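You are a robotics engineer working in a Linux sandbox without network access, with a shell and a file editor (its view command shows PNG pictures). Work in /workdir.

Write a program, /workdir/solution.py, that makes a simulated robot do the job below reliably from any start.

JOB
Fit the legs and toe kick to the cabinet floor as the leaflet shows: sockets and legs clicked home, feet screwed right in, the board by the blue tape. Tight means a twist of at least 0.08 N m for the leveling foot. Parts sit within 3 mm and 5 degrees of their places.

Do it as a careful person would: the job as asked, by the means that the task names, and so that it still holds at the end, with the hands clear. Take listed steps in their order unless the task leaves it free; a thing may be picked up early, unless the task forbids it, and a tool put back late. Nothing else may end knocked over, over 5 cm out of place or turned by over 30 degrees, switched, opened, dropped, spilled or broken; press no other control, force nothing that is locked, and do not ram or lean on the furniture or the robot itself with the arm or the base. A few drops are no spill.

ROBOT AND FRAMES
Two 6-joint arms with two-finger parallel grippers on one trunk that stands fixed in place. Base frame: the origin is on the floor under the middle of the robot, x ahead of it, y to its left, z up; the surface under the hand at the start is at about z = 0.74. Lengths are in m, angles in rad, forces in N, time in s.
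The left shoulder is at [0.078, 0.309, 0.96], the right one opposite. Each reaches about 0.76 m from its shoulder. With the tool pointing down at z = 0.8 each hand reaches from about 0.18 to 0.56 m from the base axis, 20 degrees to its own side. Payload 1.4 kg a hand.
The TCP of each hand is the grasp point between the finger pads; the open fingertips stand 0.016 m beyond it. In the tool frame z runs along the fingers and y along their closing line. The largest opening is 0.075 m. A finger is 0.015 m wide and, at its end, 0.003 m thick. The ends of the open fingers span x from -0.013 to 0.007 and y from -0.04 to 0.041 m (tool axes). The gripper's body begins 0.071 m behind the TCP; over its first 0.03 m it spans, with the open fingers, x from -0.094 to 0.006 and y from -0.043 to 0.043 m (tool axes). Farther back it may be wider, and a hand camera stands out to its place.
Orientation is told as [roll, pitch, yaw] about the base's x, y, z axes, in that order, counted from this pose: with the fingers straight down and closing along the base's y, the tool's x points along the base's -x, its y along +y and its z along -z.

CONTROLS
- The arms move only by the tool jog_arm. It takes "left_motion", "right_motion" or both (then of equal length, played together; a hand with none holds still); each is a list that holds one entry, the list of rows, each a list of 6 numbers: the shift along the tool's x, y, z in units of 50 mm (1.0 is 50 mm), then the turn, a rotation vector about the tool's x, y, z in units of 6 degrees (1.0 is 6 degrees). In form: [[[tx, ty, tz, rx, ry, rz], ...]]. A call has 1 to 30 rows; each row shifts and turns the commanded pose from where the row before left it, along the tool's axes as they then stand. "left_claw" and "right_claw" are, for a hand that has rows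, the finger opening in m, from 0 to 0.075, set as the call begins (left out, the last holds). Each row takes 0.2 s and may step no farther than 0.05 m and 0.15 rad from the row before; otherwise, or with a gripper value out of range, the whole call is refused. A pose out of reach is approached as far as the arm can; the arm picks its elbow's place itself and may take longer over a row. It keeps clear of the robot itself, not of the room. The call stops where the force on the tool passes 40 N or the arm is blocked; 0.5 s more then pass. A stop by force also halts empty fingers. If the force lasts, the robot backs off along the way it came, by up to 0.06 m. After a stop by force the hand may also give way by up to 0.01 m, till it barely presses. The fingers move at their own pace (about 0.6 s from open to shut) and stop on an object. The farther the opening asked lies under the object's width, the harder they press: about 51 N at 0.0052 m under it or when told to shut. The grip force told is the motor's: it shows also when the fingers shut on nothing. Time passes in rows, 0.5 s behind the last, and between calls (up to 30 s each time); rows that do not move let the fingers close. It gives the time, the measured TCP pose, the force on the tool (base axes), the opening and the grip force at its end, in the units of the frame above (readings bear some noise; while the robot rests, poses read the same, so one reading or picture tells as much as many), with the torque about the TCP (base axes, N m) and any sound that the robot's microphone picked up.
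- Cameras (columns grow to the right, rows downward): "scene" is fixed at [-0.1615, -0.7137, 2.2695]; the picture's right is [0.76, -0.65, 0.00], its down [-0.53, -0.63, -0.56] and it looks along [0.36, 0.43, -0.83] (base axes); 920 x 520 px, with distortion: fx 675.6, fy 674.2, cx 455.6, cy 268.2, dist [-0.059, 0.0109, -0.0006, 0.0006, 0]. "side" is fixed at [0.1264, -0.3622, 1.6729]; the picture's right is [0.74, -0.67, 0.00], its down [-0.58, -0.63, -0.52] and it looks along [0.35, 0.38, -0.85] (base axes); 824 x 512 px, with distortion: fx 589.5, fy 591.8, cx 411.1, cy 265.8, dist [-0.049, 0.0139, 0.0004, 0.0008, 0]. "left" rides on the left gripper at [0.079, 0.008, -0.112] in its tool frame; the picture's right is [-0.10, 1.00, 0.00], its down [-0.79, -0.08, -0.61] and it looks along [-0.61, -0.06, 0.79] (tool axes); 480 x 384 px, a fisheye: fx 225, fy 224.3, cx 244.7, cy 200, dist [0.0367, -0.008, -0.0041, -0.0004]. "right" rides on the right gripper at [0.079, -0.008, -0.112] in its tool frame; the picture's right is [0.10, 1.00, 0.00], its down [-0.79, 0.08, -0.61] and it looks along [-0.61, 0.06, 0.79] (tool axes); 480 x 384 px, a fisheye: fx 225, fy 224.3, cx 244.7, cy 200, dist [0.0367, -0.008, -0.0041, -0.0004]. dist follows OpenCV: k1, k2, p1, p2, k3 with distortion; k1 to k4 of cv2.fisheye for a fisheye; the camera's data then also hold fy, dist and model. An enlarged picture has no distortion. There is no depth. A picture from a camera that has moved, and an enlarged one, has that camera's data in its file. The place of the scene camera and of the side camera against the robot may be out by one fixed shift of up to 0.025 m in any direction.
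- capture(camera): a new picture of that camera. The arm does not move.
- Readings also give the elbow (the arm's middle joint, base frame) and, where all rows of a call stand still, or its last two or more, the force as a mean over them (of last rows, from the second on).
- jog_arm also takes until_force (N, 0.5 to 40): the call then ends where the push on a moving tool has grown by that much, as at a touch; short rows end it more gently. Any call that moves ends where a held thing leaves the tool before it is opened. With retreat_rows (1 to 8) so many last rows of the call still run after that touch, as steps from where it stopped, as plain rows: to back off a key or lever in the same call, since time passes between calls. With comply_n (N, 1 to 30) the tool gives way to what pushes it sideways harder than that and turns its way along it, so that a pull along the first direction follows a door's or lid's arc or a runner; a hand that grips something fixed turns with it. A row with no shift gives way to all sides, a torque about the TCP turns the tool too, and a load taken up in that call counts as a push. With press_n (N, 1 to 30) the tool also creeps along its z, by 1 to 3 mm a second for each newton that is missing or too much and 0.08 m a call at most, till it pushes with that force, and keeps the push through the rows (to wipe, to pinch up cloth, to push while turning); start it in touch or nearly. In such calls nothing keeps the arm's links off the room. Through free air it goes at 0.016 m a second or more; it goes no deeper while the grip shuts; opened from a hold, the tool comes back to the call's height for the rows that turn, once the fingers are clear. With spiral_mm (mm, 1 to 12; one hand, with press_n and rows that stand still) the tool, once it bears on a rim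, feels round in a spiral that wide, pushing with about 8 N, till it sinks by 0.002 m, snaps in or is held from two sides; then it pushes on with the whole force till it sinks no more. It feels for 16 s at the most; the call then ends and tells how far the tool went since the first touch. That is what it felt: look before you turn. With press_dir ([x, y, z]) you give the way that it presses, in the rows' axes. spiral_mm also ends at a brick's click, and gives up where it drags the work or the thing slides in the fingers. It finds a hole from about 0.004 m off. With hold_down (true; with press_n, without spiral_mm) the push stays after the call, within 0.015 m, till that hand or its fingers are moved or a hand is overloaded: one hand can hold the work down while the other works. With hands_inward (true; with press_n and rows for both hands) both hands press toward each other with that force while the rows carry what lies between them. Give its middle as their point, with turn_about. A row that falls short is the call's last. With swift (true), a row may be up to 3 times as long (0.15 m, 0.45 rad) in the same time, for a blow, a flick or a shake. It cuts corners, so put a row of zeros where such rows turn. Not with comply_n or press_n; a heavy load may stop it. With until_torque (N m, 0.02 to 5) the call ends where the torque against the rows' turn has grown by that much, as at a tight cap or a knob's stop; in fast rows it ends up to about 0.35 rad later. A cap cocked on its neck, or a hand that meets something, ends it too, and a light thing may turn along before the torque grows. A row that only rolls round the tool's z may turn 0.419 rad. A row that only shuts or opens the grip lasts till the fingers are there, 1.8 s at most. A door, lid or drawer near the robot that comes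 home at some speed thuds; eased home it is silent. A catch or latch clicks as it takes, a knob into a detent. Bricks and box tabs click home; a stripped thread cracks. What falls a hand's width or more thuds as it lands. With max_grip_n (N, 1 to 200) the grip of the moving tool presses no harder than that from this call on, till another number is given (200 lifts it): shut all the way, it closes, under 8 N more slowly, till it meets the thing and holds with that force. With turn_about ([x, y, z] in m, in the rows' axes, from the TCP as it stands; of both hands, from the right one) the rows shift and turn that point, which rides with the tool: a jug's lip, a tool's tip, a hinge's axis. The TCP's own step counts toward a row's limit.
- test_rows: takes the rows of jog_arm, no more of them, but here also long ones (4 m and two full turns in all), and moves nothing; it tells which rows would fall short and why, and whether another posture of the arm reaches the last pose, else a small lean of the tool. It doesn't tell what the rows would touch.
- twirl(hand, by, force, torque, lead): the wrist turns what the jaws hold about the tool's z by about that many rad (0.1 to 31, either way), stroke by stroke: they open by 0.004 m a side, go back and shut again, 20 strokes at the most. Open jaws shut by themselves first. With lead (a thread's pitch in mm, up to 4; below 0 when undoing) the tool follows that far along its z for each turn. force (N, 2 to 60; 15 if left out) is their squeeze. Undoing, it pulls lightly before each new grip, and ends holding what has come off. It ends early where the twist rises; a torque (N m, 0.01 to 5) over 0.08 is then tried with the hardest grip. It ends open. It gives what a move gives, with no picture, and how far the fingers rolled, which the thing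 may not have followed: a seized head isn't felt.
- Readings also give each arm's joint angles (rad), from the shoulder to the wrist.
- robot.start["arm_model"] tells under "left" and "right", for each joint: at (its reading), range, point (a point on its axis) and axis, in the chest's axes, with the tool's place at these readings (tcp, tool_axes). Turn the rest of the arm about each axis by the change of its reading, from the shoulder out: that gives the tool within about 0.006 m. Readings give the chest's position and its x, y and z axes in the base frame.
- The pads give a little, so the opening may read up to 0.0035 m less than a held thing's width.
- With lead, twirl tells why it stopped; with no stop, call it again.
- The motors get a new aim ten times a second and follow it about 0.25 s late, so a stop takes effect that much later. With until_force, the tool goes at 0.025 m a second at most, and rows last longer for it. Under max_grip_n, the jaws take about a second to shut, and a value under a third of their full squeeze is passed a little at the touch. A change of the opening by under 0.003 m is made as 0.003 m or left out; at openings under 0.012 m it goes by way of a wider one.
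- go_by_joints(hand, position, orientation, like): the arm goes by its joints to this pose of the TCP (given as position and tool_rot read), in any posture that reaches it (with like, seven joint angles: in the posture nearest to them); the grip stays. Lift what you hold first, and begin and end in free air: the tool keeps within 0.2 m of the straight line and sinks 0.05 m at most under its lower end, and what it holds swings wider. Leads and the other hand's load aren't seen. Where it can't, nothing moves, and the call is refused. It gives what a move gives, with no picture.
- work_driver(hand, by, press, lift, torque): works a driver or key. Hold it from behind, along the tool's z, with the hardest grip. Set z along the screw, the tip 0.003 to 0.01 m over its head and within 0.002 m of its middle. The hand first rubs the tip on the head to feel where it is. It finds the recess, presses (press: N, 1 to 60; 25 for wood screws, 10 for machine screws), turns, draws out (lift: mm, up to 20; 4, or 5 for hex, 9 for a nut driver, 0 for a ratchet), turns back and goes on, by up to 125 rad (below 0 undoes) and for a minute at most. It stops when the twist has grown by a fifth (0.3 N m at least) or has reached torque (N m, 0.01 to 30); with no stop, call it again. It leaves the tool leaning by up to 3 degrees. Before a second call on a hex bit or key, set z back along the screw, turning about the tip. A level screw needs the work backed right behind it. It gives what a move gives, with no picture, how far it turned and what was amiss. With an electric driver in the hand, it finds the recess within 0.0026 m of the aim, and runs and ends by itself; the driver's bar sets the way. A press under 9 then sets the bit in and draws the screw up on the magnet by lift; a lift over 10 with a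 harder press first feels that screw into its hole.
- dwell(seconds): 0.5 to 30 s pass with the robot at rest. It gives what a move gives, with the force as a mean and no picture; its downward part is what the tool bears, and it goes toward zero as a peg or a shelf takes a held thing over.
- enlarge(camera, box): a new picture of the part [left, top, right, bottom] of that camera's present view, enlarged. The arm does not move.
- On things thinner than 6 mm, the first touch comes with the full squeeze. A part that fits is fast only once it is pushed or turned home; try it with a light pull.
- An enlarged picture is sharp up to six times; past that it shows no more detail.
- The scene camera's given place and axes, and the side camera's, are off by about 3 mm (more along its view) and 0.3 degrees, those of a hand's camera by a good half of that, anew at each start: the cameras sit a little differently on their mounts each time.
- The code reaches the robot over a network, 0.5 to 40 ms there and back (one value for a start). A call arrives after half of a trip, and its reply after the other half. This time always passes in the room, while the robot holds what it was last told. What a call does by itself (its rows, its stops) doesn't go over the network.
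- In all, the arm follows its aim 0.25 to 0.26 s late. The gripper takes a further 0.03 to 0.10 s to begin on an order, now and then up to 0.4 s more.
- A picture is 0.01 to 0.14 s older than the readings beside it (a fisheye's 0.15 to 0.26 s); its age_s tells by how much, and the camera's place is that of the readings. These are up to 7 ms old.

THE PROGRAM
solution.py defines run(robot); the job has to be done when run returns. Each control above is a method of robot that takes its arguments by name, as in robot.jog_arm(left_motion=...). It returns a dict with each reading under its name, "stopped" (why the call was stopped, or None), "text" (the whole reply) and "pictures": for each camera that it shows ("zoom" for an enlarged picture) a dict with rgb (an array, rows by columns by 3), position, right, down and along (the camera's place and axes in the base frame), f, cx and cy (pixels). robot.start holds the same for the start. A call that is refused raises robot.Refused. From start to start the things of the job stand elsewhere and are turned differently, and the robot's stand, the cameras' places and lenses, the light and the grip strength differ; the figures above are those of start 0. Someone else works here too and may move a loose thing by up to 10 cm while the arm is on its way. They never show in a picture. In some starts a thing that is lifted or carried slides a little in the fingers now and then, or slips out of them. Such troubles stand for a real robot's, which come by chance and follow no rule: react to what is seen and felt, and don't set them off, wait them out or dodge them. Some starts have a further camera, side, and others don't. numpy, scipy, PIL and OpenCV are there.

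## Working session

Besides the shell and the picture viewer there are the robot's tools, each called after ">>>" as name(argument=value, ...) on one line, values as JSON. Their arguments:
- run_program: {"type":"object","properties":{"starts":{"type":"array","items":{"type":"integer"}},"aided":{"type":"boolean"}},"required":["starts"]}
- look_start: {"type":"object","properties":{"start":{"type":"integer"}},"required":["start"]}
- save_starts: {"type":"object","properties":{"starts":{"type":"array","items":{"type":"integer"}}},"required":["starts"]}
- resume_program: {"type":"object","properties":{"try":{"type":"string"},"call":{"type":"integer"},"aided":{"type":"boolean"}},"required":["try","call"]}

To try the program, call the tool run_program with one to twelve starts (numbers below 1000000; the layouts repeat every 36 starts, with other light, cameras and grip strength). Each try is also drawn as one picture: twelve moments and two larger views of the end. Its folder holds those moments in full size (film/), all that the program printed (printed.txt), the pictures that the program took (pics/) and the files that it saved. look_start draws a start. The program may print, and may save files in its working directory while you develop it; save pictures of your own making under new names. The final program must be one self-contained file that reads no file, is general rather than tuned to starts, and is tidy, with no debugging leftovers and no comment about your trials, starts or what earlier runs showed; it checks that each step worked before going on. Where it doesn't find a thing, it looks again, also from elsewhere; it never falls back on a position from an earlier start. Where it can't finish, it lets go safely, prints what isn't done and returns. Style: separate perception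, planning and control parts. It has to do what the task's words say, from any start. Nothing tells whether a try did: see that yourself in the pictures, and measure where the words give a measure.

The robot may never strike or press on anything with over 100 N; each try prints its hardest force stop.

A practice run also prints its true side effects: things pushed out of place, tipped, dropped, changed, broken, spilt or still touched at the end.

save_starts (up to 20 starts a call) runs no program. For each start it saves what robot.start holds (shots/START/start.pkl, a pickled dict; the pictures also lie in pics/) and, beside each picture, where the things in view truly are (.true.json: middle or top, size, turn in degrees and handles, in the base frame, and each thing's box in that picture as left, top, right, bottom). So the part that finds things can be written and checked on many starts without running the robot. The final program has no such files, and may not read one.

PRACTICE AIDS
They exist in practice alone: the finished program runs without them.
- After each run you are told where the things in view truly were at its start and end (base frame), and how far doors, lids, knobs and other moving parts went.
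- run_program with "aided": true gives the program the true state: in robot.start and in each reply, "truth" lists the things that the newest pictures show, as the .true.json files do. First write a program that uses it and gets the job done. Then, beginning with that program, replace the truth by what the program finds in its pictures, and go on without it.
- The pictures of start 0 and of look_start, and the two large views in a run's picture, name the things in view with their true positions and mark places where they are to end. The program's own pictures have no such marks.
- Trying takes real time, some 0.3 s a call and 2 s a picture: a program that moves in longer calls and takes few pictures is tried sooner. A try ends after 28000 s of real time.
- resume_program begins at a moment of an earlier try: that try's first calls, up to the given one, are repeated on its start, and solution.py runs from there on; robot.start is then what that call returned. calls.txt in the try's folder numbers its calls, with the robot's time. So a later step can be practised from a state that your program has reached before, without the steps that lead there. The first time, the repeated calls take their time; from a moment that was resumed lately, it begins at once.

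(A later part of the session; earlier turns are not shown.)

```bash
cd /workdir; cat src/c_plan.py
```

```text
# ======================================================================================
# Planning
# ======================================================================================

SLACK = 0.08  # joint travel kept in reserve
HOVER = 30 * MM  # height from which a part is approached
CAMERA = np.array([79, 0, -112]) * MM  # about where the hand's camera sits in the tool frame


def grasp_pose(height, pitch, depth, spin=0.0):
    """The tool's pose in a part's frame when the pads touch it at that height, depth past the TCP."""
    return turn("z", spin) @ shift(0, 0, height) @ turn("y", -pitch) @ FINGERS_DOWN @ shift(1 * MM, 0, -depth)


class Grasps:
    """The ways to hold a shape. poses[hold, spin] is the tool's pose in the shape's frame.

    A hold fixes the band that is gripped and the pitch of the fingers against the shape's axis. A band is given by
    its height, its width, the depth of the pads' touch (all in millimetres) and an extra cost. A round shape may be
    taken and set down at any spin about its axis; for another, the spin is part of the hold.
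    """

    def __init__(self, shape, bands, pitches):
        holds = list(itertools.product(bands, pitches))
        poses = np.array([grasp_pose(height * MM, pitch * DEG, depth * MM, SPINS) for (height, _, depth, _), pitch in holds])
        widths, costs = np.array([(width * MM, extra) for (_, width, _, extra), _ in holds]).T
        if not shape.round:
            poses, costs, widths = poses.reshape(-1, 1, 4, 4), costs.repeat(len(SPINS)), widths.repeat(len(SPINS))
        free = []
        for pose, width in zip(poses[:, 0], widths):
            balls = hand_balls(width + 6 * MM)
            free.append((shape.distance(apply(pose, balls[:, :3])) - balls[:, 3]).min() > 1.5 * MM)
        self.poses, self.costs, self.widths = poses[free], costs[free], widths[free]
        self.blind = unit(place_of(self.poses[:, 0] @ shift(*CAMERA)) - shape.middle)[:, 2] > np.cos(15 * DEG)  # it hides its own place


SPINS = np.arange(0, 360, 15) * DEG
PITCHES = [-50, -40, -30, -20, -10, 0, 10, 20, 28, 36, 44, 50, 55, 59, 64]
SIDEWAYS = [-135, -120, -105, -90, -75, -60, 70, 80, 90, 105, 120, 130, 140, 150]
GRASPS = {
    SOCKET: Grasps(SOCKET, [(33, 42, 6, 0), (36, 42, 9, 0.3), (16, 54, 10, 5)], PITCHES + SIDEWAYS + [180]),
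    FOOT: Grasps(FOOT, [(31.5, 50.5, 5, 0), (33, 50.5, 11, 1.5), (12, 22, 10, 5)], PITCHES + SIDEWAYS + [180]),
    LEG: Grasps(LEG, [(66, 32, 7, 0), (54, 32, 7, 0.1), (36, 32, 7, 0.3), (15, 32, 7, 0.6), (60, 32, 12, 2), (28, 32, 12, 2)], PITCHES + SIDEWAYS),
    CLIP: Grasps(CLIP, [(14, 51, 7, 0), (15, 51, 11, 1.5)], PITCHES),
}
STAGES = [(x, y) for x in (-100, -50, 0, 50, 100) for y in (-85, -20, 45)] + [(-165, 0), (165, 0)]
WIDE_STAGES = [(-60, -45), (60, -45), (-60, 35), (60, 35)]
BORES = {CLIP: (21.5 * MM, 18 * MM), SOCKET: (16.4 * MM, 43 * MM), FOOT: (15.7 * MM, 38 * MM), LEG: (11.5 * MM, 80 * MM)}
BOARD_OPENING = 60 * MM
HANDLING = 4.0  # cost of setting a part down and taking it again


def squared(thing):
    """The pose of a thing; a round one that is not upright is spun so that its y axis is level."""
    axis = thing.pose[:3, 2]
    if not thing.shape.round or abs(axis[2]) > 0.97:
        return thing.pose
    return shift(*place_of(thing.pose)) @ turn("z", np.arctan2(axis[1], axis[0])) @ turn("y", np.arccos(axis[2]))


def spun_like(pose, model):
    """The pose, spun about its z axis to come as near as it can to the model's orientation."""
    result = moved(model, np.r_[0, 0, 0, turn_between(model[:3, 2], pose[:3, 2])])
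    result[:3, 3] = place_of(pose)
    return result


@dataclass
class Load:
    """A thing in the hand, with its pose in the tool frame."""
    thing: Thing
    seat: np.ndarray
    width: float


@dataclass
class Move:
    """One hand takes a thing by a grasp and brings it to the goal: its home, or else a stage on the way."""
    cost: float
    arm: object
    thing: Thing
    grasp: np.ndarray
    width: float
    goal: np.ndarray
    final: bool


def opening_for(width, tight=False):
    return min(WIDEST, width + (10 if tight else 20) * MM)


PARKED = np.array([-1.0, -0.15, 1.8, 1.25, np.pi / 2, 0.0])


def link_balls(linkage, joints):
    """Centres and radii of balls along the forearm and the wrist."""
    places = linkage.joint_places(joints)
    shares = np.array([(1, 0, 0), (0.75, 0.25, 0), (0.5, 0.5, 0), (0.25, 0.75, 0), (0, 1, 0), (0, 0, 1)])
    return shares @ places, np.full(len(shares), 42 * MM)


class Planner:
    def __init__(self, world, arms):
        self.world, self.arms = world, arms
        self.random = np.random.default_rng(1)

    def clearance(self, arm, joints, opening, without=(), load=None, limit=40 * MM, alone=False):
        """For each row of joints, the least gap between the arm, with its load, and everything else.

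        If it is to work alone, the other arm is thought to be parked.
        """
        tools = arm.linkage.true_pose(joints)
        balls = hand_balls(opening)
        balls[len(FINGER_BALLS) * 2:, 3] += 4 * MM
        if load:
            edges = load.thing.shape.edges[:, :3]
            balls = np.vstack([balls, np.pad(apply(load.seat, edges[::1 + len(edges) // 150]), ((0, 0), (0, 1)))])
        links, link_radii = link_balls(arm.linkage, joints)
        points = np.concatenate([apply(tools, balls[:, :3]), links], 1)
        radii = np.broadcast_to(np.r_[balls[:, 3], link_radii], points.shape[:2])
        heights = points[..., 2] - radii
        gaps = np.clip(heights - self.world.ground, np.minimum(heights - TABLE_Z, 3 * MM), limit)
        low, high = points.min((0, 1)), points.max((0, 1))
        for thing in self.world.things(without):
            corners = apply(thing.pose, thing.shape.corners)
            start, end = corners.min(0) - limit - 45 * MM, corners.max(0) + limit + 45 * MM
            if (start < high).all() and (end > low).all():
                near = ((points > start) & (points < end)).all(-1)
                gap = thing.shape.distance(apply(inverse(thing.pose), points[near])) - radii[near]
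                gaps[near] = np.minimum(gaps[near], gap)
        gaps = gaps.min(1)
        hand = slice(2 * len(FINGER_BALLS) - 1, -len(link_radii))
        for other in self.arms:
            joints_now = joints if other is arm else (PARKED if alone and not other.load else other.joints)[None]
            elbow, base = other.linkage.joint_places(joints_now)[:, :1], other.linkage.base
            bodies = base - [0, 0, 0.05] + np.linspace(0, 1, 5)[:, None] * (elbow - base + [0, 0, 0.05])
            if other is not arm:
                other_hand = apply(other.linkage.true_pose(joints_now), np.vstack([BODY_BALLS[[1, 10, 12, 14, 19], :3], np.zeros(3)]))
                bodies = np.concatenate([bodies, link_balls(other.linkage, joints_now)[0], other_hand], 1)
            mine = hand if other is arm else slice(hand.start, None)
            distances = np.linalg.norm(points[:, mine, None] - bodies[:, None], axis=-1) - radii[:, mine, None]
            distances[..., :2] -= 22 * MM  # the shoulder is stouter than the links
            gaps = np.minimum(gaps, distances.min((1, 2)) - 50 * MM)
        return gaps

    def pose_costs(self, arm, tools, opening, rise, without=(), reserve=1.0):
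        """Cost of having the tool at each pose and going straight up from it; infinite where that can't be.

        A plan keeps the whole reserve of joint travel and room; a move that is under way may use some of it up.
        """
        joints = arm.linkage.read_joints(np.stack([tools, shift(0, 0, rise / 2) @ tools, shift(0, 0, rise) @ tools]))
        room = arm.linkage.slack(joints).min(0)
        costs, able = np.full(room.shape, np.inf), (room > reserve * SLACK) & (tools[..., 2, 2] < -0.3)
        if able.any():
            joints = joints[:, able]
            gaps = self.clearance(arm, joints.reshape(-1, 6), opening, without, limit=12 * MM, alone=True).reshape(3, -1).min(0)
            bend = joints[..., 2].min(0) - Linkage.BEND
            lean = np.arccos(-tools[able][:, 2, 2].clip(-1, 1))
            awkward = (6 * np.maximum(0.35 - room[able], 0) ** 2 + 4 * np.maximum(0.7 - bend, 0) ** 2 + 80 * np.maximum(0.45 - bend, 0) ** 2
                       + 0.1 * joints[0, :, 5] ** 2 + 0.5 * (joints[0, :, 4] - np.pi / 2) ** 2 + (lean / (40 * DEG)) ** 2)
            costs[able] = np.where(gaps > (3 * reserve - 1.5) * MM, awkward + ((12 * MM - gaps) / (6 * MM)) ** 2, np.inf)
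        return costs

    def roomy_costs(self, arm, tools, width, rise, without=(), reserve=1.0):
        """Costs of tool poses round a thing of that width, and the opening that goes with each."""
        openings = np.array([opening_for(width), opening_for(width, tight=True)])
        costs = np.array([self.pose_costs(arm, tools, opening, rise, without, reserve) for opening in openings])
        costs[1] += 1.5
        return costs.min(0), openings[costs.argmin(0)]

    @staticmethod
    def press_costs(arm, tools, home):
        """Cost of pressing a part home with the tool at each pose: the soft wrist needs travel in hand for that."""
        joints = arm.linkage.read_joints(tools)
        aims = joints + Linkage.MOTOR_GIVE * arm.linkage.torques(joints, -28 * UP, place_of(inverse(tools) @ home))
        return 60 * np.maximum(np.maximum(aims - Linkage.HIGH, Linkage.LOW - aims)[..., 3:].max(-1) + 0.02, 0)

    def grasp_costs(self, arm, thing, pose, rise, tight=False):
        """Cost of each hold and spin on the thing, were it at the pose."""
        grasps = GRASPS[thing.shape]
        costs = np.full(grasps.poses.shape[:2], np.inf)
        for width in np.unique(grasps.widths):
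            rows = grasps.widths == width
            tools = pose @ grasps.poses[rows]
            costs[rows] = (self.roomy_costs(arm, tools, width, rise, [thing])[0] if tight else
                           self.pose_costs(arm, tools, opening_for(width), rise, [thing]))
        return costs

    def stages(self, thing, lying=False):
        """Free poses on the panel in which a part can be set down."""
        shape, poses = thing.shape, []
        if shape is BOARD:
            return [level(self.world.panel.pose, PANEL_Z)]
        tilts = [tilt for tilt in shape.tilts if 1 < tilt < 2] if lying else [0.0]
        yaws = np.arange(0, 360, 30 if lying else 360 if shape.round else 45) * DEG
        for spot, tilt, yaw in itertools.product(WIDE_STAGES if lying else STAGES, tilts, yaws):
            pose = shape.resting(apply(self.world.panel.pose, np.r_[spot, 0] * MM), PANEL_Z, tilt, yaw)
            points = apply(pose, shape.corners)
            if all(other.shape.distance(apply(inverse(other.pose), points)).min() > 20 * MM
                   for other in self.world.things([thing, self.world.panel])):
                poses.append(pose)
        return poses

    def next_move(self, things, home, shuffle=0.0):
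        """The first move on the cheapest way of one of the things to the home pose, by up to three stages; None if there is none.

        Costs are shaken by the shuffle, so that another way is tried after a setback.
        """
        sample_part, shape = things[0], things[0].shape
        grasps = GRASPS[shape]

        def table(thing, pose, rise, tight=False):
            costs = np.array([self.grasp_costs(arm, thing, pose, rise, tight) for arm in self.arms])
            return costs + shuffle * (self.random.random(costs.shape) + self.random.random(costs.shape[:2] + (1,)))

        takes = np.array([table(thing, squared(thing), HOVER, True) for thing in things]) + grasps.costs[:, None]
        goals = [home]
        fits = table(sample_part, home, DEPTH[shape] + 20 * MM, True)
        if shape in CLICKING:
            fits += [self.press_costs(arm, home @ grasps.poses, home) for arm in self.arms]
        puts = [fits.min(-1) + grasps.blind * DEPTH[shape] / (15 * MM)]
        ahead = [1.5 * puts[0]]
        for lying in (False, True):
            if (takes.min(-1)[:, None] + ahead).min() < HANDLING * (1.5 + lying):
                break
            stages = self.stages(sample_part, lying)
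            goals += stages
            puts += [table(sample_part, pose, HOVER).min(-1) + lying for pose in stages]
            ahead = np.array([1.5 * puts[0]] + [np.inf + put for put in puts[1:]])
            for _ in range(3):
                onward = (np.array(puts) + grasps.costs + ahead.min(0)).min((1, 2))
                ahead[1:] = (np.array(puts) + HANDLING + onward[:, None, None])[1:]
        totals = takes + np.min(ahead, 0)[..., None]
        if np.isinf(totals.min()):
            return None
        which, side, hold, spin = np.unravel_index(totals.argmin(), totals.shape)
        goal = np.array(ahead)[:, side, hold].argmin()
        things[which].pose = squared(things[which])
        return Move(totals.min(), self.arms[side], things[which], grasps.poses[hold, spin], grasps.widths[hold], goals[goal], goal == 0)

    def spin_for(self, arm, goal, rise, pressed=False):
        """The goal pose of the arm's load, spun as suits the arm best, and the opening with which to let go there."""
        load = arm.load
        goals = goal @ turn("z", np.arange(0, 360, 5 if load.thing.shape.round else 360) * DEG)
        costs, openings = self.roomy_costs(arm, goals @ inverse(load.seat), load.width, rise, reserve=0.0)
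        if pressed:
            costs += self.press_costs(arm, goals @ inverse(load.seat), goal)
        if np.isinf(costs.min()):
            raise Setback(f"the {load.thing.shape.name} sits awry in the hand")
        return goals[costs.argmin()], openings[costs.argmin()]

    def resting_place(self, arm):
        """The stage on which the arm can best set its load down."""
        load, spins = arm.load, turn("z", SPINS if arm.load.thing.shape.round else np.zeros(1))
        for lying in (False, True):
            stages = self.stages(load.thing, lying)
            costs = [self.roomy_costs(arm, stage @ spins @ inverse(load.seat), load.width, 22 * MM, reserve=0.3)[0].min()
                     for stage in stages]
            if np.isfinite(costs).any():
                return stages[np.argmin(costs)]
        raise Setback(f"there is no place to set the {load.thing.shape.name} down")

    def stroke(self, foot):
        """The arm, the grasp at the start and the angle of the longest clockwise stroke on a fitted foot."""
        step, best = 5 * DEG, (-np.inf,)
        spins = -np.arange(0, 4 * np.pi - 1e-6, step)
        for arm, pitch in itertools.product(self.arms, np.arange(-20, 41, 5) * DEG):
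            grasps = grasp_pose(FOOT_GRIP, pitch, 5 * MM, spins[:len(spins) // 2])
            costs = np.tile(self.pose_costs(arm, foot.pose @ grasps, opening_for(FOOT_WIDTH), 12 * MM, [foot]), 2)
            for first, count in itertools.product(range(len(grasps)), range(7, 26, 3)):
                merit = 2.5 * np.log(count - 1) - costs[first:first + count].mean() - 0.5 * costs[first:first + count].max()
                if merit > best[0]:
                    best = merit, arm, grasps[first], (count - 1) * step
        if len(best) == 1:
            raise Setback("no hand can turn the foot")
        return best[1:]

    def rake(self, things):
        """A thing, an arm, the pose in which its shut fingers hook that thing, and the shift that draws it nearer."""
        best = (np.inf,)
        for thing, arm in itertools.product(things, self.arms):
            bearing = np.arctan2(*(thing.middle - arm.linkage.base)[1::-1])
            for heading in bearing + np.array([0, -15, 15, -30, 30]) * DEG:
                outward, axis = np.array([np.cos(heading), np.sin(heading), 0]), thing.pose[:3, 2]
                if abs(axis[2]) > 0.8 and thing.shape in BORES:
                    radius, height = BORES[thing.shape]
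                    hooks = [apply(thing.pose, height * UP) - radius * outward]
                else:
                    across = unit(np.cross(axis, UP)) * np.sign(np.cross(axis, UP) @ outward)
                    hooks = [thing.middle + along * MM * axis + 16 * MM * unit(0.7 * across + UP) for along in (-25, 0, 25)]
                tools = np.array([shift(*hook) @ turn("z", heading) @ turn("y", -pitch * DEG) @ FINGERS_DOWN
                                  @ shift(-6 * MM, 0, -5 * MM) @ turn("z", roll * DEG) for hook, pitch, roll in
                                  itertools.product(hooks, (40, 48, 54, 60, 66), (-90, -60, -30, 0, 30, 60, 90))])
                for length in (70 * MM, 50 * MM, 30 * MM):
                    draw = shift(*-length * outward)
                    points = np.vstack([apply(shift(*-share * length * outward) @ thing.pose, thing.shape.corners) for share in (0.5, 1)])
                    gap = min(other.shape.distance(apply(inverse(other.pose), points)).min() for other in self.world.things([thing]))
                    costs = (sum(self.pose_costs(arm, poses, 0.0, 25 * MM, [thing]) for poses in (tools, draw @ tools))
                             + 300 * max(8 * MM - gap, 0) - 30 * length + 4 * abs(heading - bearing) + self.random.random(len(tools)))
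                    if costs.min() < best[0]:
                        best = costs.min(), thing, arm, tools[costs.argmin()], -length * outward
        if len(best) == 1:
            raise Setback(f"a {things[0].shape.name} is out of reach")
        return best[1:]

    def panel_pull(self):
        """An arm, the pose in which its shut fingers hook the panel, and the shift that brings the board's place well within reach.

        None where the panel is near enough as it lies, or has no room to move.
        """
        panel = self.world.panel
        across = panel.pose[:3, 1]
        far = min((place_of(self.world.home(BOARD, None)) - arm.linkage.base for arm in self.arms), key=np.linalg.norm) @ across
        others = np.vstack([apply(thing.pose, thing.shape.edges[:, :3]) for thing in self.world.things([panel])])
        lengths = [length for length in np.arange(min(far - 0.505, 38 * MM), 8 * MM, -5 * MM)
                   if PANEL.distance(apply(inverse(shift(*-length * across) @ panel.pose), others)).min() > 8 * MM]
        best = (np.inf,)
        for arm in self.arms if lengths else ():
            bearing = np.arctan2(*(apply(panel.pose, np.array([0, 0.135, 0])) - arm.linkage.base)[1::-1])
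            choices = np.array(list(itertools.product((-12, 0, 12), (145, 149, 153, 157), range(10, 56, 5), range(-90, 91, 30))))
            along, behind, pitch, roll = (choices * [MM, MM, DEG, DEG]).T
            tips = place_of(panel.pose @ shift(along, behind, -12 * MM))
            tools = shift(*tips.T) @ turn("z", bearing) @ turn("y", -pitch) @ FINGERS_DOWN @ shift(*-FINGERTIP) @ turn("z", roll)
            costs = self.pose_costs(arm, tools, 0.0, 25 * MM) + 100 * (behind - 0.145) + (pitch / (25 * DEG)) ** 2 + 40 * np.abs(along)
            if costs.min() < best[0]:
                best = costs.min(), arm, tools[costs.argmin()], -lengths[0] * across
        return best[1:] or None

    def board_move(self, board, home):
        """The board's move, and the skewed grasp with which it is first taken.

        Far out, the fingers can't stand parallel to the board: it is pinched askew, between the tip of one finger
        and the pad of the other, and swings into line as it rises.
        """
        best, balls = (np.inf,), hand_balls(BOARD_OPENING)
        skews, leans = np.arange(-39, 40, 3) * DEG, np.arange(-8, 8.1, 1) * DEG
        depths = np.interp(np.abs(skews), [0, 20 * DEG], [30 * MM, 23 * MM])  # of the lower fingertip under the board's top
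        pivots = shift(0, 0, 88 * MM - depths / 2)
        inward = shift(0, 0, (depths * np.cos(skews) - 12 * MM * np.abs(np.sin(skews))) / 2 - FINGERTIP[2])
        for arm, along, spin, pitch in itertools.product(self.arms, np.arange(-120, 121, 30) * MM, (0, np.pi), np.arange(-20, 61, 10) * DEG):
            hand = shift(along, 0, 0) @ grasp_pose(0, pitch, 0, spin)
            grasps, pinches = pivots @ hand @ inward, pivots @ turn("x", skews) @ hand @ inward
            takes = self.pose_costs(arm, board.pose @ pinches, BOARD_OPENING, 30 * MM, [board]) + (skews / (14 * DEG)) ** 2
            takes[(BOARD.distance(apply(pinches, balls[:, :3])) - balls[:, 3]).min(1) < 4 * MM] = np.inf
            if np.isfinite(takes.min()):
                grasp, goals = grasps[takes.argmin()], home @ turn("x", leans)
                puts = self.pose_costs(arm, goals @ grasp, 30 * MM, DEPTH[BOARD] + 8 * MM, [board]) + (leans / (2 * DEG)) ** 2
                cost = puts.min() + takes.min() + (along / (35 * MM)) ** 2 + self.random.random() / 2
                if cost < best[0]:
                    best = cost, Move(cost, arm, board, grasp, 12 * MM, goals[puts.argmin()], True), pinches[takes.argmin()]
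        if len(best) == 1:
            raise Setback("no way was found to bring the board to its place")
        return best[1:]

    def board_lean(self, arm):
        """The least lean against its home with which the arm can put in the board that it holds."""
        leans = turn("x", np.arange(-8, 8.1, 0.5) * DEG)
        tools = self.world.home(BOARD, None) @ leans @ inverse(arm.load.seat)
        costs = self.pose_costs(arm, tools, 30 * MM, DEPTH[BOARD] + 8 * MM, reserve=0.5) + (leans[:, 2, 1] / (1.5 * DEG)) ** 2
        if np.isinf(costs.min()):
            raise Setback("the board sits awry in the hand")
        return leans[costs.argmin()]

    @staticmethod
    def above(arm, tool, rise):
        """The tool's pose, raised by as much of the rise as the arm can."""
        poses = shift(0, 0, np.linspace(0, rise, 12)) @ tool
        slack = arm.linkage.slack(arm.linkage.read_joints(poses))
        return poses[np.flatnonzero(slack >= min(SLACK / 2, slack[0]))[-1]]

    def route(self, arm, goal, opening):
        """Joint angles along a free way from where the arm is to the goal's joint angles, with the gaps on it."""
        linkage, start = arm.linkage, arm.joints

        def lifted(joints, rise, pull):
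            pose = linkage.forward(joints)
            inward = unit((linkage.base - place_of(pose)) * [1, 1, 0])
            for extra in np.arange(0, 0.13, 0.02):
                result = linkage.backward(shift(*(rise * UP + (pull + extra) * inward)) @ pose)
                if linkage.slack(result) > min(SLACK, linkage.slack(joints)):
                    return result
            return joints

        def weigh(vias):
            corners = np.array([start, *vias, goal])
            way = np.vstack([np.linspace(a, b, 2 + int(np.abs(b - a).max() / 0.06 + 60 * np.linalg.norm(
                place_of(linkage.forward(a)) - place_of(linkage.forward(b)))), endpoint=False) for a, b in zip(corners, corners[1:])] + [goal])
            gaps = self.clearance(arm, way, opening, load=arm.load)
            steps = np.linalg.norm(twist_between(linkage.forward(way[:-1]), linkage.forward(way[1:])) * [1, 1, 1, 0.12, 0.12, 0.12], axis=1)
            tight = min(gaps[0] - 1.5 * MM, gaps[-1] - 1.5 * MM, 5 * MM) - gaps.min()
            return steps @ (1 + ((40 * MM - gaps[1:]) / (9 * MM)) ** 2) + (tight > 0) * (20 + 1000 * tight), way, gaps

        ways = [weigh([])]
        if ways[0][2].min() < 35 * MM:
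            lifts = [(0.04, 0), (0.08, 0), (0.13, 0), (0.08, 0.06), (0.16, 0.1)]
            ends = [[lifted(joints, *lift) for lift in lifts] for joints in (start, goal)]
            ways += [weigh([a, b]) for a, b in zip(*ends)] + [weigh([a]) for a in ends[0][:3] + ends[1][:3]]
            for _ in range(60):
                if min(way[0] for way in ways) < 20:
                    break
                a, b = (end[self.random.integers(len(lifts))] for end in ends)
                middle = np.clip((a + b) / 2 + self.random.normal(0, 0.35, 6), Linkage.LOW + SLACK, Linkage.HIGH - SLACK)
                ways.append(weigh([a, middle, b]))
        cost, way, gaps = min(ways, key=lambda way: way[0])
        if cost > 30:
            raise Setback(f"the {arm.side} arm has no free way")
        return way, gaps

    def viewpoint(self, arm, point, distance, bearing=0.0, slant=25 * DEG, roll=0.0, hiders=(), alone=True):
        """Joint angles from which the hand's camera shows the point clear of the fingers and of the hiders.

        The sight should run outward from the shoulder, turned by the bearing and slanted from the vertical.
        """
        outward = np.arctan2(*(point - arm.linkage.base)[1::-1])
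        wishes = np.array([bearing, slant, roll, distance])
        offsets = np.array(list(itertools.product(np.arange(-60, 61, 15) * DEG, np.arange(-24, 49, 8) * DEG,
                                                  np.arange(-40, 41, 20) * DEG, distance * np.array([-0.3, -0.15, 0, 0.15, 0.3, 0.5]))))
        bearings, slants, rolls, distances = (wishes + offsets).T
        cameras = (shift(*point) @ turn("z", outward + bearings) @ turn("y", -slants) @ FINGERS_DOWN @ turn("z", np.pi / 2 + rolls)
                   @ shift(0, 0, -distances) @ turn("x", -22 * DEG))
        joints = arm.linkage.read_joints(cameras @ inverse(arm.mount))
        costs = ((offsets / [45 * DEG, 20 * DEG, 40 * DEG, 0.25 * distance]) ** 2).sum(1)
        for thing in hiders:
            local = inverse(thing.pose)
            costs += 10 * (thing.shape.entry(apply(local, point), (place_of(cameras) - point) @ thing.pose[:3, :3], -10 * MM) < 1)
        able = np.flatnonzero(arm.linkage.slack(joints) > 1.5 * SLACK)
        able = able[np.argsort(costs[able])[:150]]
        if len(able):
            gaps = self.clearance(arm, joints[able], WIDEST, load=arm.load, alone=alone)
            if gaps.max() > 25 * MM:
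                best = able[np.argmax(gaps > 25 * MM)]
                return costs[best], joints[best]
        return np.inf, None
```

```bash
cd /workdir; cat src/d_act.py
```

```text
# ======================================================================================
# Control
# ======================================================================================


class Arm:
    """Moves one arm and reads its senses. aim is the pose that its motors were last told."""

    def __init__(self, robot, side):
        self.robot, self.side, self.linkage = robot, side, Linkage(side)
        self.load, self.clicks, self.pops = None, 0, 0
        self.note(robot.start)
        self.aim, self.lag, self.bend = self.read_pose, np.zeros(6), np.zeros(6)
        picture = robot.capture(camera=side)["pictures"][side]
        self.mount = inverse(self.read_pose) @ picture_pose(picture)
        self.lens = View(picture, self.linkage, self.mount, self.width)

    def call(self, control, **arguments):
        try:
            return getattr(self.robot, control)(**arguments)
        except self.robot.Refused as refusal:
            raise Setback(f"the robot refused a call ({refusal})") from refusal

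    def note(self, reply):
        def reading(name):
            return reply.get(f"{self.side}_{name}")

        self.read_pose = shift(*reading("position"))
        self.read_pose[:3, :3] = Rotation.from_euler("xyz", reading("tool_rot")).as_matrix() @ FINGERS_DOWN[:3, :3]
        self.force, self.torque = np.array(reading("mean force") or reading("force")), np.array(reading("wrist_torque"))
        self.width, self.joints = reading("width"), self.linkage.backward(self.read_pose)
        snaps, pops = (str(reply.get("heard")).count(sound) for sound in ("snap", "pop"))
        self.clicks, self.pops = self.clicks + snaps - pops, self.pops + pops

    @property
    def pose(self):
        return self.linkage.true_pose(self.joints - self.bend)

    def play(self, poses, claw=None, rest=2, **options):
        """Send the motors' aim through these poses, a row each. Returns why it stopped early, if it did."""
        corners = [self.aim, *map(self.linkage.within_reach, poses)]
        poses = [pose for start, end in zip(corners, corners[1:]) for pose in between(start, end, 45 * MM, 0.145)] or [self.aim]
        poses += poses[-1:] * rest
        if claw is not None:
            options[f"{self.side}_claw"] = float(np.clip(claw, 0, WIDEST))
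        for first in range(0, len(poses), 30):
            chunk = np.array(poses[first:first + 30])
            steps = inverse(np.concatenate([self.aim[None], chunk[:-1]])) @ chunk
            rows = np.c_[place_of(steps) / (50 * MM), rotation_vector(steps) / (6 * DEG)].round(6)
            reply = self.call("jog_arm", **{f"{self.side}_motion": [rows.tolist()]}, **options)
            self.note(reply)
            self.aim = self.read_pose if reply["stopped"] else chunk[-1]
            if reply["stopped"]:
                return reply["stopped"]
        return None

    def glide(self, aim, step=12 * MM, **options):
        """Take the motors' aim straight to a new one."""
        return self.play(between(self.aim, aim, step, 5 * step), **options)

    def reading_at(self, pose):
        return self.linkage.forward(self.linkage.read_joints(pose))

    def steer(self, pose, step=12 * MM, dip=0.0, **options):
        """Move by as much as the tool is off the pose, whatever lies between the motors' aim and their reading.

        With a dip the tool comes down from at least that far above, so that the joints' friction has the same sense each time.
        """
        aim = moved(self.aim, twist_between(self.read_pose, self.reading_at(pose)))
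        if not dip:
            return self.glide(aim, step, **options)
        above = shift(0, 0, max(dip, self.aim[2, 3] - aim[2, 3] - 3 * MM)) @ aim
        return self.play(between(self.aim, above, step, 5 * step) + between(above, aim, step, 5 * step), **options)

    def tare(self):
        """Take note of the motors' lag while the tool touches nothing. A great one means that the robot has given up the aim."""
        if np.linalg.norm(place_of(self.aim) - place_of(self.read_pose)) > 10 * MM:
            self.aim = self.read_pose
        self.lag = twist_between(self.read_pose, self.aim)

    def bear(self, poses, pushes, point, lags, **options):
        """Lead the hand through poses while it pushes with a point of its tool frame.

        The aim leads by as much as the joints give; the push is cut down where the wrist has no room for that.
        """
        aims, linkage = [], self.linkage
        for pose, push, lag in zip(poses, pushes, lags):
            joints = linkage.read_joints(pose)
            torques = linkage.torques(joints, push, point)
            room = np.where(torques > 0, linkage.HIGH - joints, joints - linkage.LOW) - 0.01
            torques *= np.clip((room / (linkage.MOTOR_GIVE * np.abs(torques) + 1e-9))[3:].min(), 0, 1)
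            self.bend = linkage.LINK_GIVE * torques
            aims.append(moved(linkage.forward(joints + linkage.MOTOR_GIVE * torques + self.bend), lag))
        return self.play(between(self.aim, aims[0], (3 + np.linalg.norm(pushes[0]) / 5) * MM, 4 * DEG) + aims[1:], **options)

    def relax(self):
        """Take the push off whatever the hand bears on."""
        for _ in range(2):
            aim, self.bend = moved(self.linkage.forward(self.joints - self.bend), self.lag), np.zeros(6)
            self.glide(aim, step=8 * MM, rest=0)

    def grip(self, force=200):
        self.play([], claw=0.0, rest=4, max_grip_n=force)

    def holds(self, width):
        return -4.5 * MM < self.width - width < 3 * MM

    def body(self):
        """The arm as things that may stand in the other camera's way."""
        links = link_balls(self.linkage, self.joints)[0]
        return [Thing(HAND, self.pose)] + [Thing(LINK, shift(*centre)) for centre in links]

    def travel(self, way, gaps, claw=None):
        """Follow a row of joint angles, slowly where the gaps are small. Returns whether the tool got to its end."""
        self.tare()
        poses = self.linkage.forward(way)
        twists = twist_between(poses[:-1], poses[1:])
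        lengths = np.maximum(np.linalg.norm(twists[:, :3], axis=1), 0.25 * np.linalg.norm(twists[:, 3:], axis=1))
        rows = np.r_[0, np.cumsum(lengths / np.clip(0.8 * np.minimum(gaps[:-1], gaps[1:]), 8 * MM, 30 * MM))]
        marks = np.linspace(0, rows[-1], 2 + int(rows[-1]))[1:]
        poses = self.linkage.forward(np.stack([np.interp(marks, rows, angles) for angles in way.T], -1))
        stopped = self.play(poses, claw)
        if stopped:
            raise Setback(f"the {self.side} arm did not get through ({stopped})")
        return np.linalg.norm(place_of(poses[-1]) - place_of(self.read_pose)) < 15 * MM

    def view(self, point=None, radius=0.0):
        """The whole picture of the hand's camera, or an enlarged one round a point."""
        if point is None:
            return View(self.call("capture", camera=self.side)["pictures"][self.side], self.linkage, self.mount, self.width)
        local = apply(inverse(self.linkage.camera_pose(self.joints, self.mount)), point)
        half = np.clip(radius * self.lens.focal[0] / np.linalg.norm(local), 30, 150)
        middle = np.clip(self.lens.pixels_of(local), half, self.lens.size - half)
        box = [int(round(side)) for side in (*(middle - half), *(middle + half))]
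        return View(self.call("enlarge", camera=self.side, box=box)["pictures"]["zoom"], self.linkage, self.mount, self.width)


class Plunge:
    """A hand's straight way down from where it is. It pushes with a point that is given in its tool frame."""

    def __init__(self, arm, point, down=-UP):
        arm.tare()
        self.arm, self.point, self.down, self.start = arm, point, down, arm.pose

    @property
    def depth(self):
        return (apply(self.arm.pose, self.point) - apply(self.start, self.point)) @ self.down

    def go(self, depth, force=0.0, asides=np.zeros((1, 3)), **options):
        """Go to a depth and push on from there; shifts to the side come with the push that it takes to slide."""
        poses = shift(*(depth * self.down + asides).T) @ self.start
        return self.arm.bear(poses, force * (self.down + asides / (6 * MM)), self.point, [self.arm.lag] * len(poses), **options)

    def press(self, force):
        """Raise the push step by step, to that force or until something clicks."""
        clicks = self.arm.clicks
        for push in np.minimum(np.arange(5, force + 10, 5), force):
            if self.arm.clicks > clicks or self.go(self.depth, push):
                return

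    def wiggle(self, force, radius):
        """Circle under a push, so that a part that bears on a rim or is wedged finds its way in."""
        share = np.linspace(0, 1, 22)[:, None]
        asides = radius * np.sin(np.pi * share) ** 0.7 * np.c_[np.cos(5 * np.pi * share), np.sin(5 * np.pi * share), 0 * share]
        self.go(self.depth, force, asides)
        self.go(self.depth, force)


class Crank:
    """A hand's clockwise swing round the axis of a foot's home, which is true to its camera's view at a few angles."""

    def __init__(self, arm, home, grasp, sweep, height):
        arm.tare()
        self.arm, self.home, self.grasp, self.sweep = arm, home, grasp, sweep
        self.point = apply(inverse(grasp), FOOT_GRIP * UP)
        self.angle, self.height, self.push, self.twists = 0.0, height, 0.0, [0.05]
        self.marks = np.linspace(0, sweep, 2 + int(sweep / (45 * DEG)))
        self.lags = np.tile(arm.lag, (len(self.marks), 1))

    def tool(self, home, angle, height):
        return home @ shift(0, 0, height) @ turn("z", -angle) @ self.grasp

    def swing(self, angle, height=None, **options):
        """Swing to an angle, and to the grasp on a foot that stands that high over its home."""
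        count, height = 2 + int(abs(angle - self.angle) / (8 * DEG)), self.height if height is None else height
        angles, heights = np.linspace((self.angle, self.height), (angle, height), count).T
        lags = np.stack([np.interp(angles, self.marks, column) for column in self.lags.T], -1)
        self.angle, self.height = angle, height
        if self.arm.bear(self.tool(self.home, angles, heights), [-self.push * UP] * count, self.point, lags, **options):
            raise Setback("the hand was stopped while it turned a foot")

    def miss(self, home):
        """The twist by which the hand is off its place round a home that its camera shows there."""
        return twist_between(self.arm.read_pose, self.arm.reading_at(self.tool(home, self.angle, self.height)))

    def rehearse(self, see_home):
        """Swing with open fingers, and learn at each mark how the aim must differ from the plan."""
        for gain, index in itertools.product((1.0, 0.5), np.roll(range(len(self.marks)), -1)):
            self.swing(self.marks[index])
            self.lags[slice(index, None) if index and gain == 1 else index] += gain * self.miss(see_home())

    def stroke(self, steps, push):
        """Grip the foot, turn it by each of the steps under a push, let go and swing back. Notes the twist after each step."""
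        first = self.angle
        self.arm.grip(12 + 1.5 * push)
        if not self.arm.holds(FOOT_WIDTH):
            raise Setback("the fingers missed the foot")
        self.push = push
        for step in steps:
            self.swing(self.angle + step, max(self.height - step * THREAD_PITCH / (2 * np.pi), 0), rest=0)
            self.twists.append(self.arm.torque[2])
        self.push = 0.0
        self.swing(self.angle - Linkage.MOTOR_GIVE[5] * max(self.twists[-1] - 0.08, 0), rest=0)
        self.swing(self.angle, claw=opening_for(FOOT_WIDTH), rest=2)
        self.swing(first)

    @property
    def added_twist(self):
        """By how much the twist has lately stood over that of the free run."""
        return np.mean(self.twists[-2:]) - np.percentile(self.twists, 30)
```

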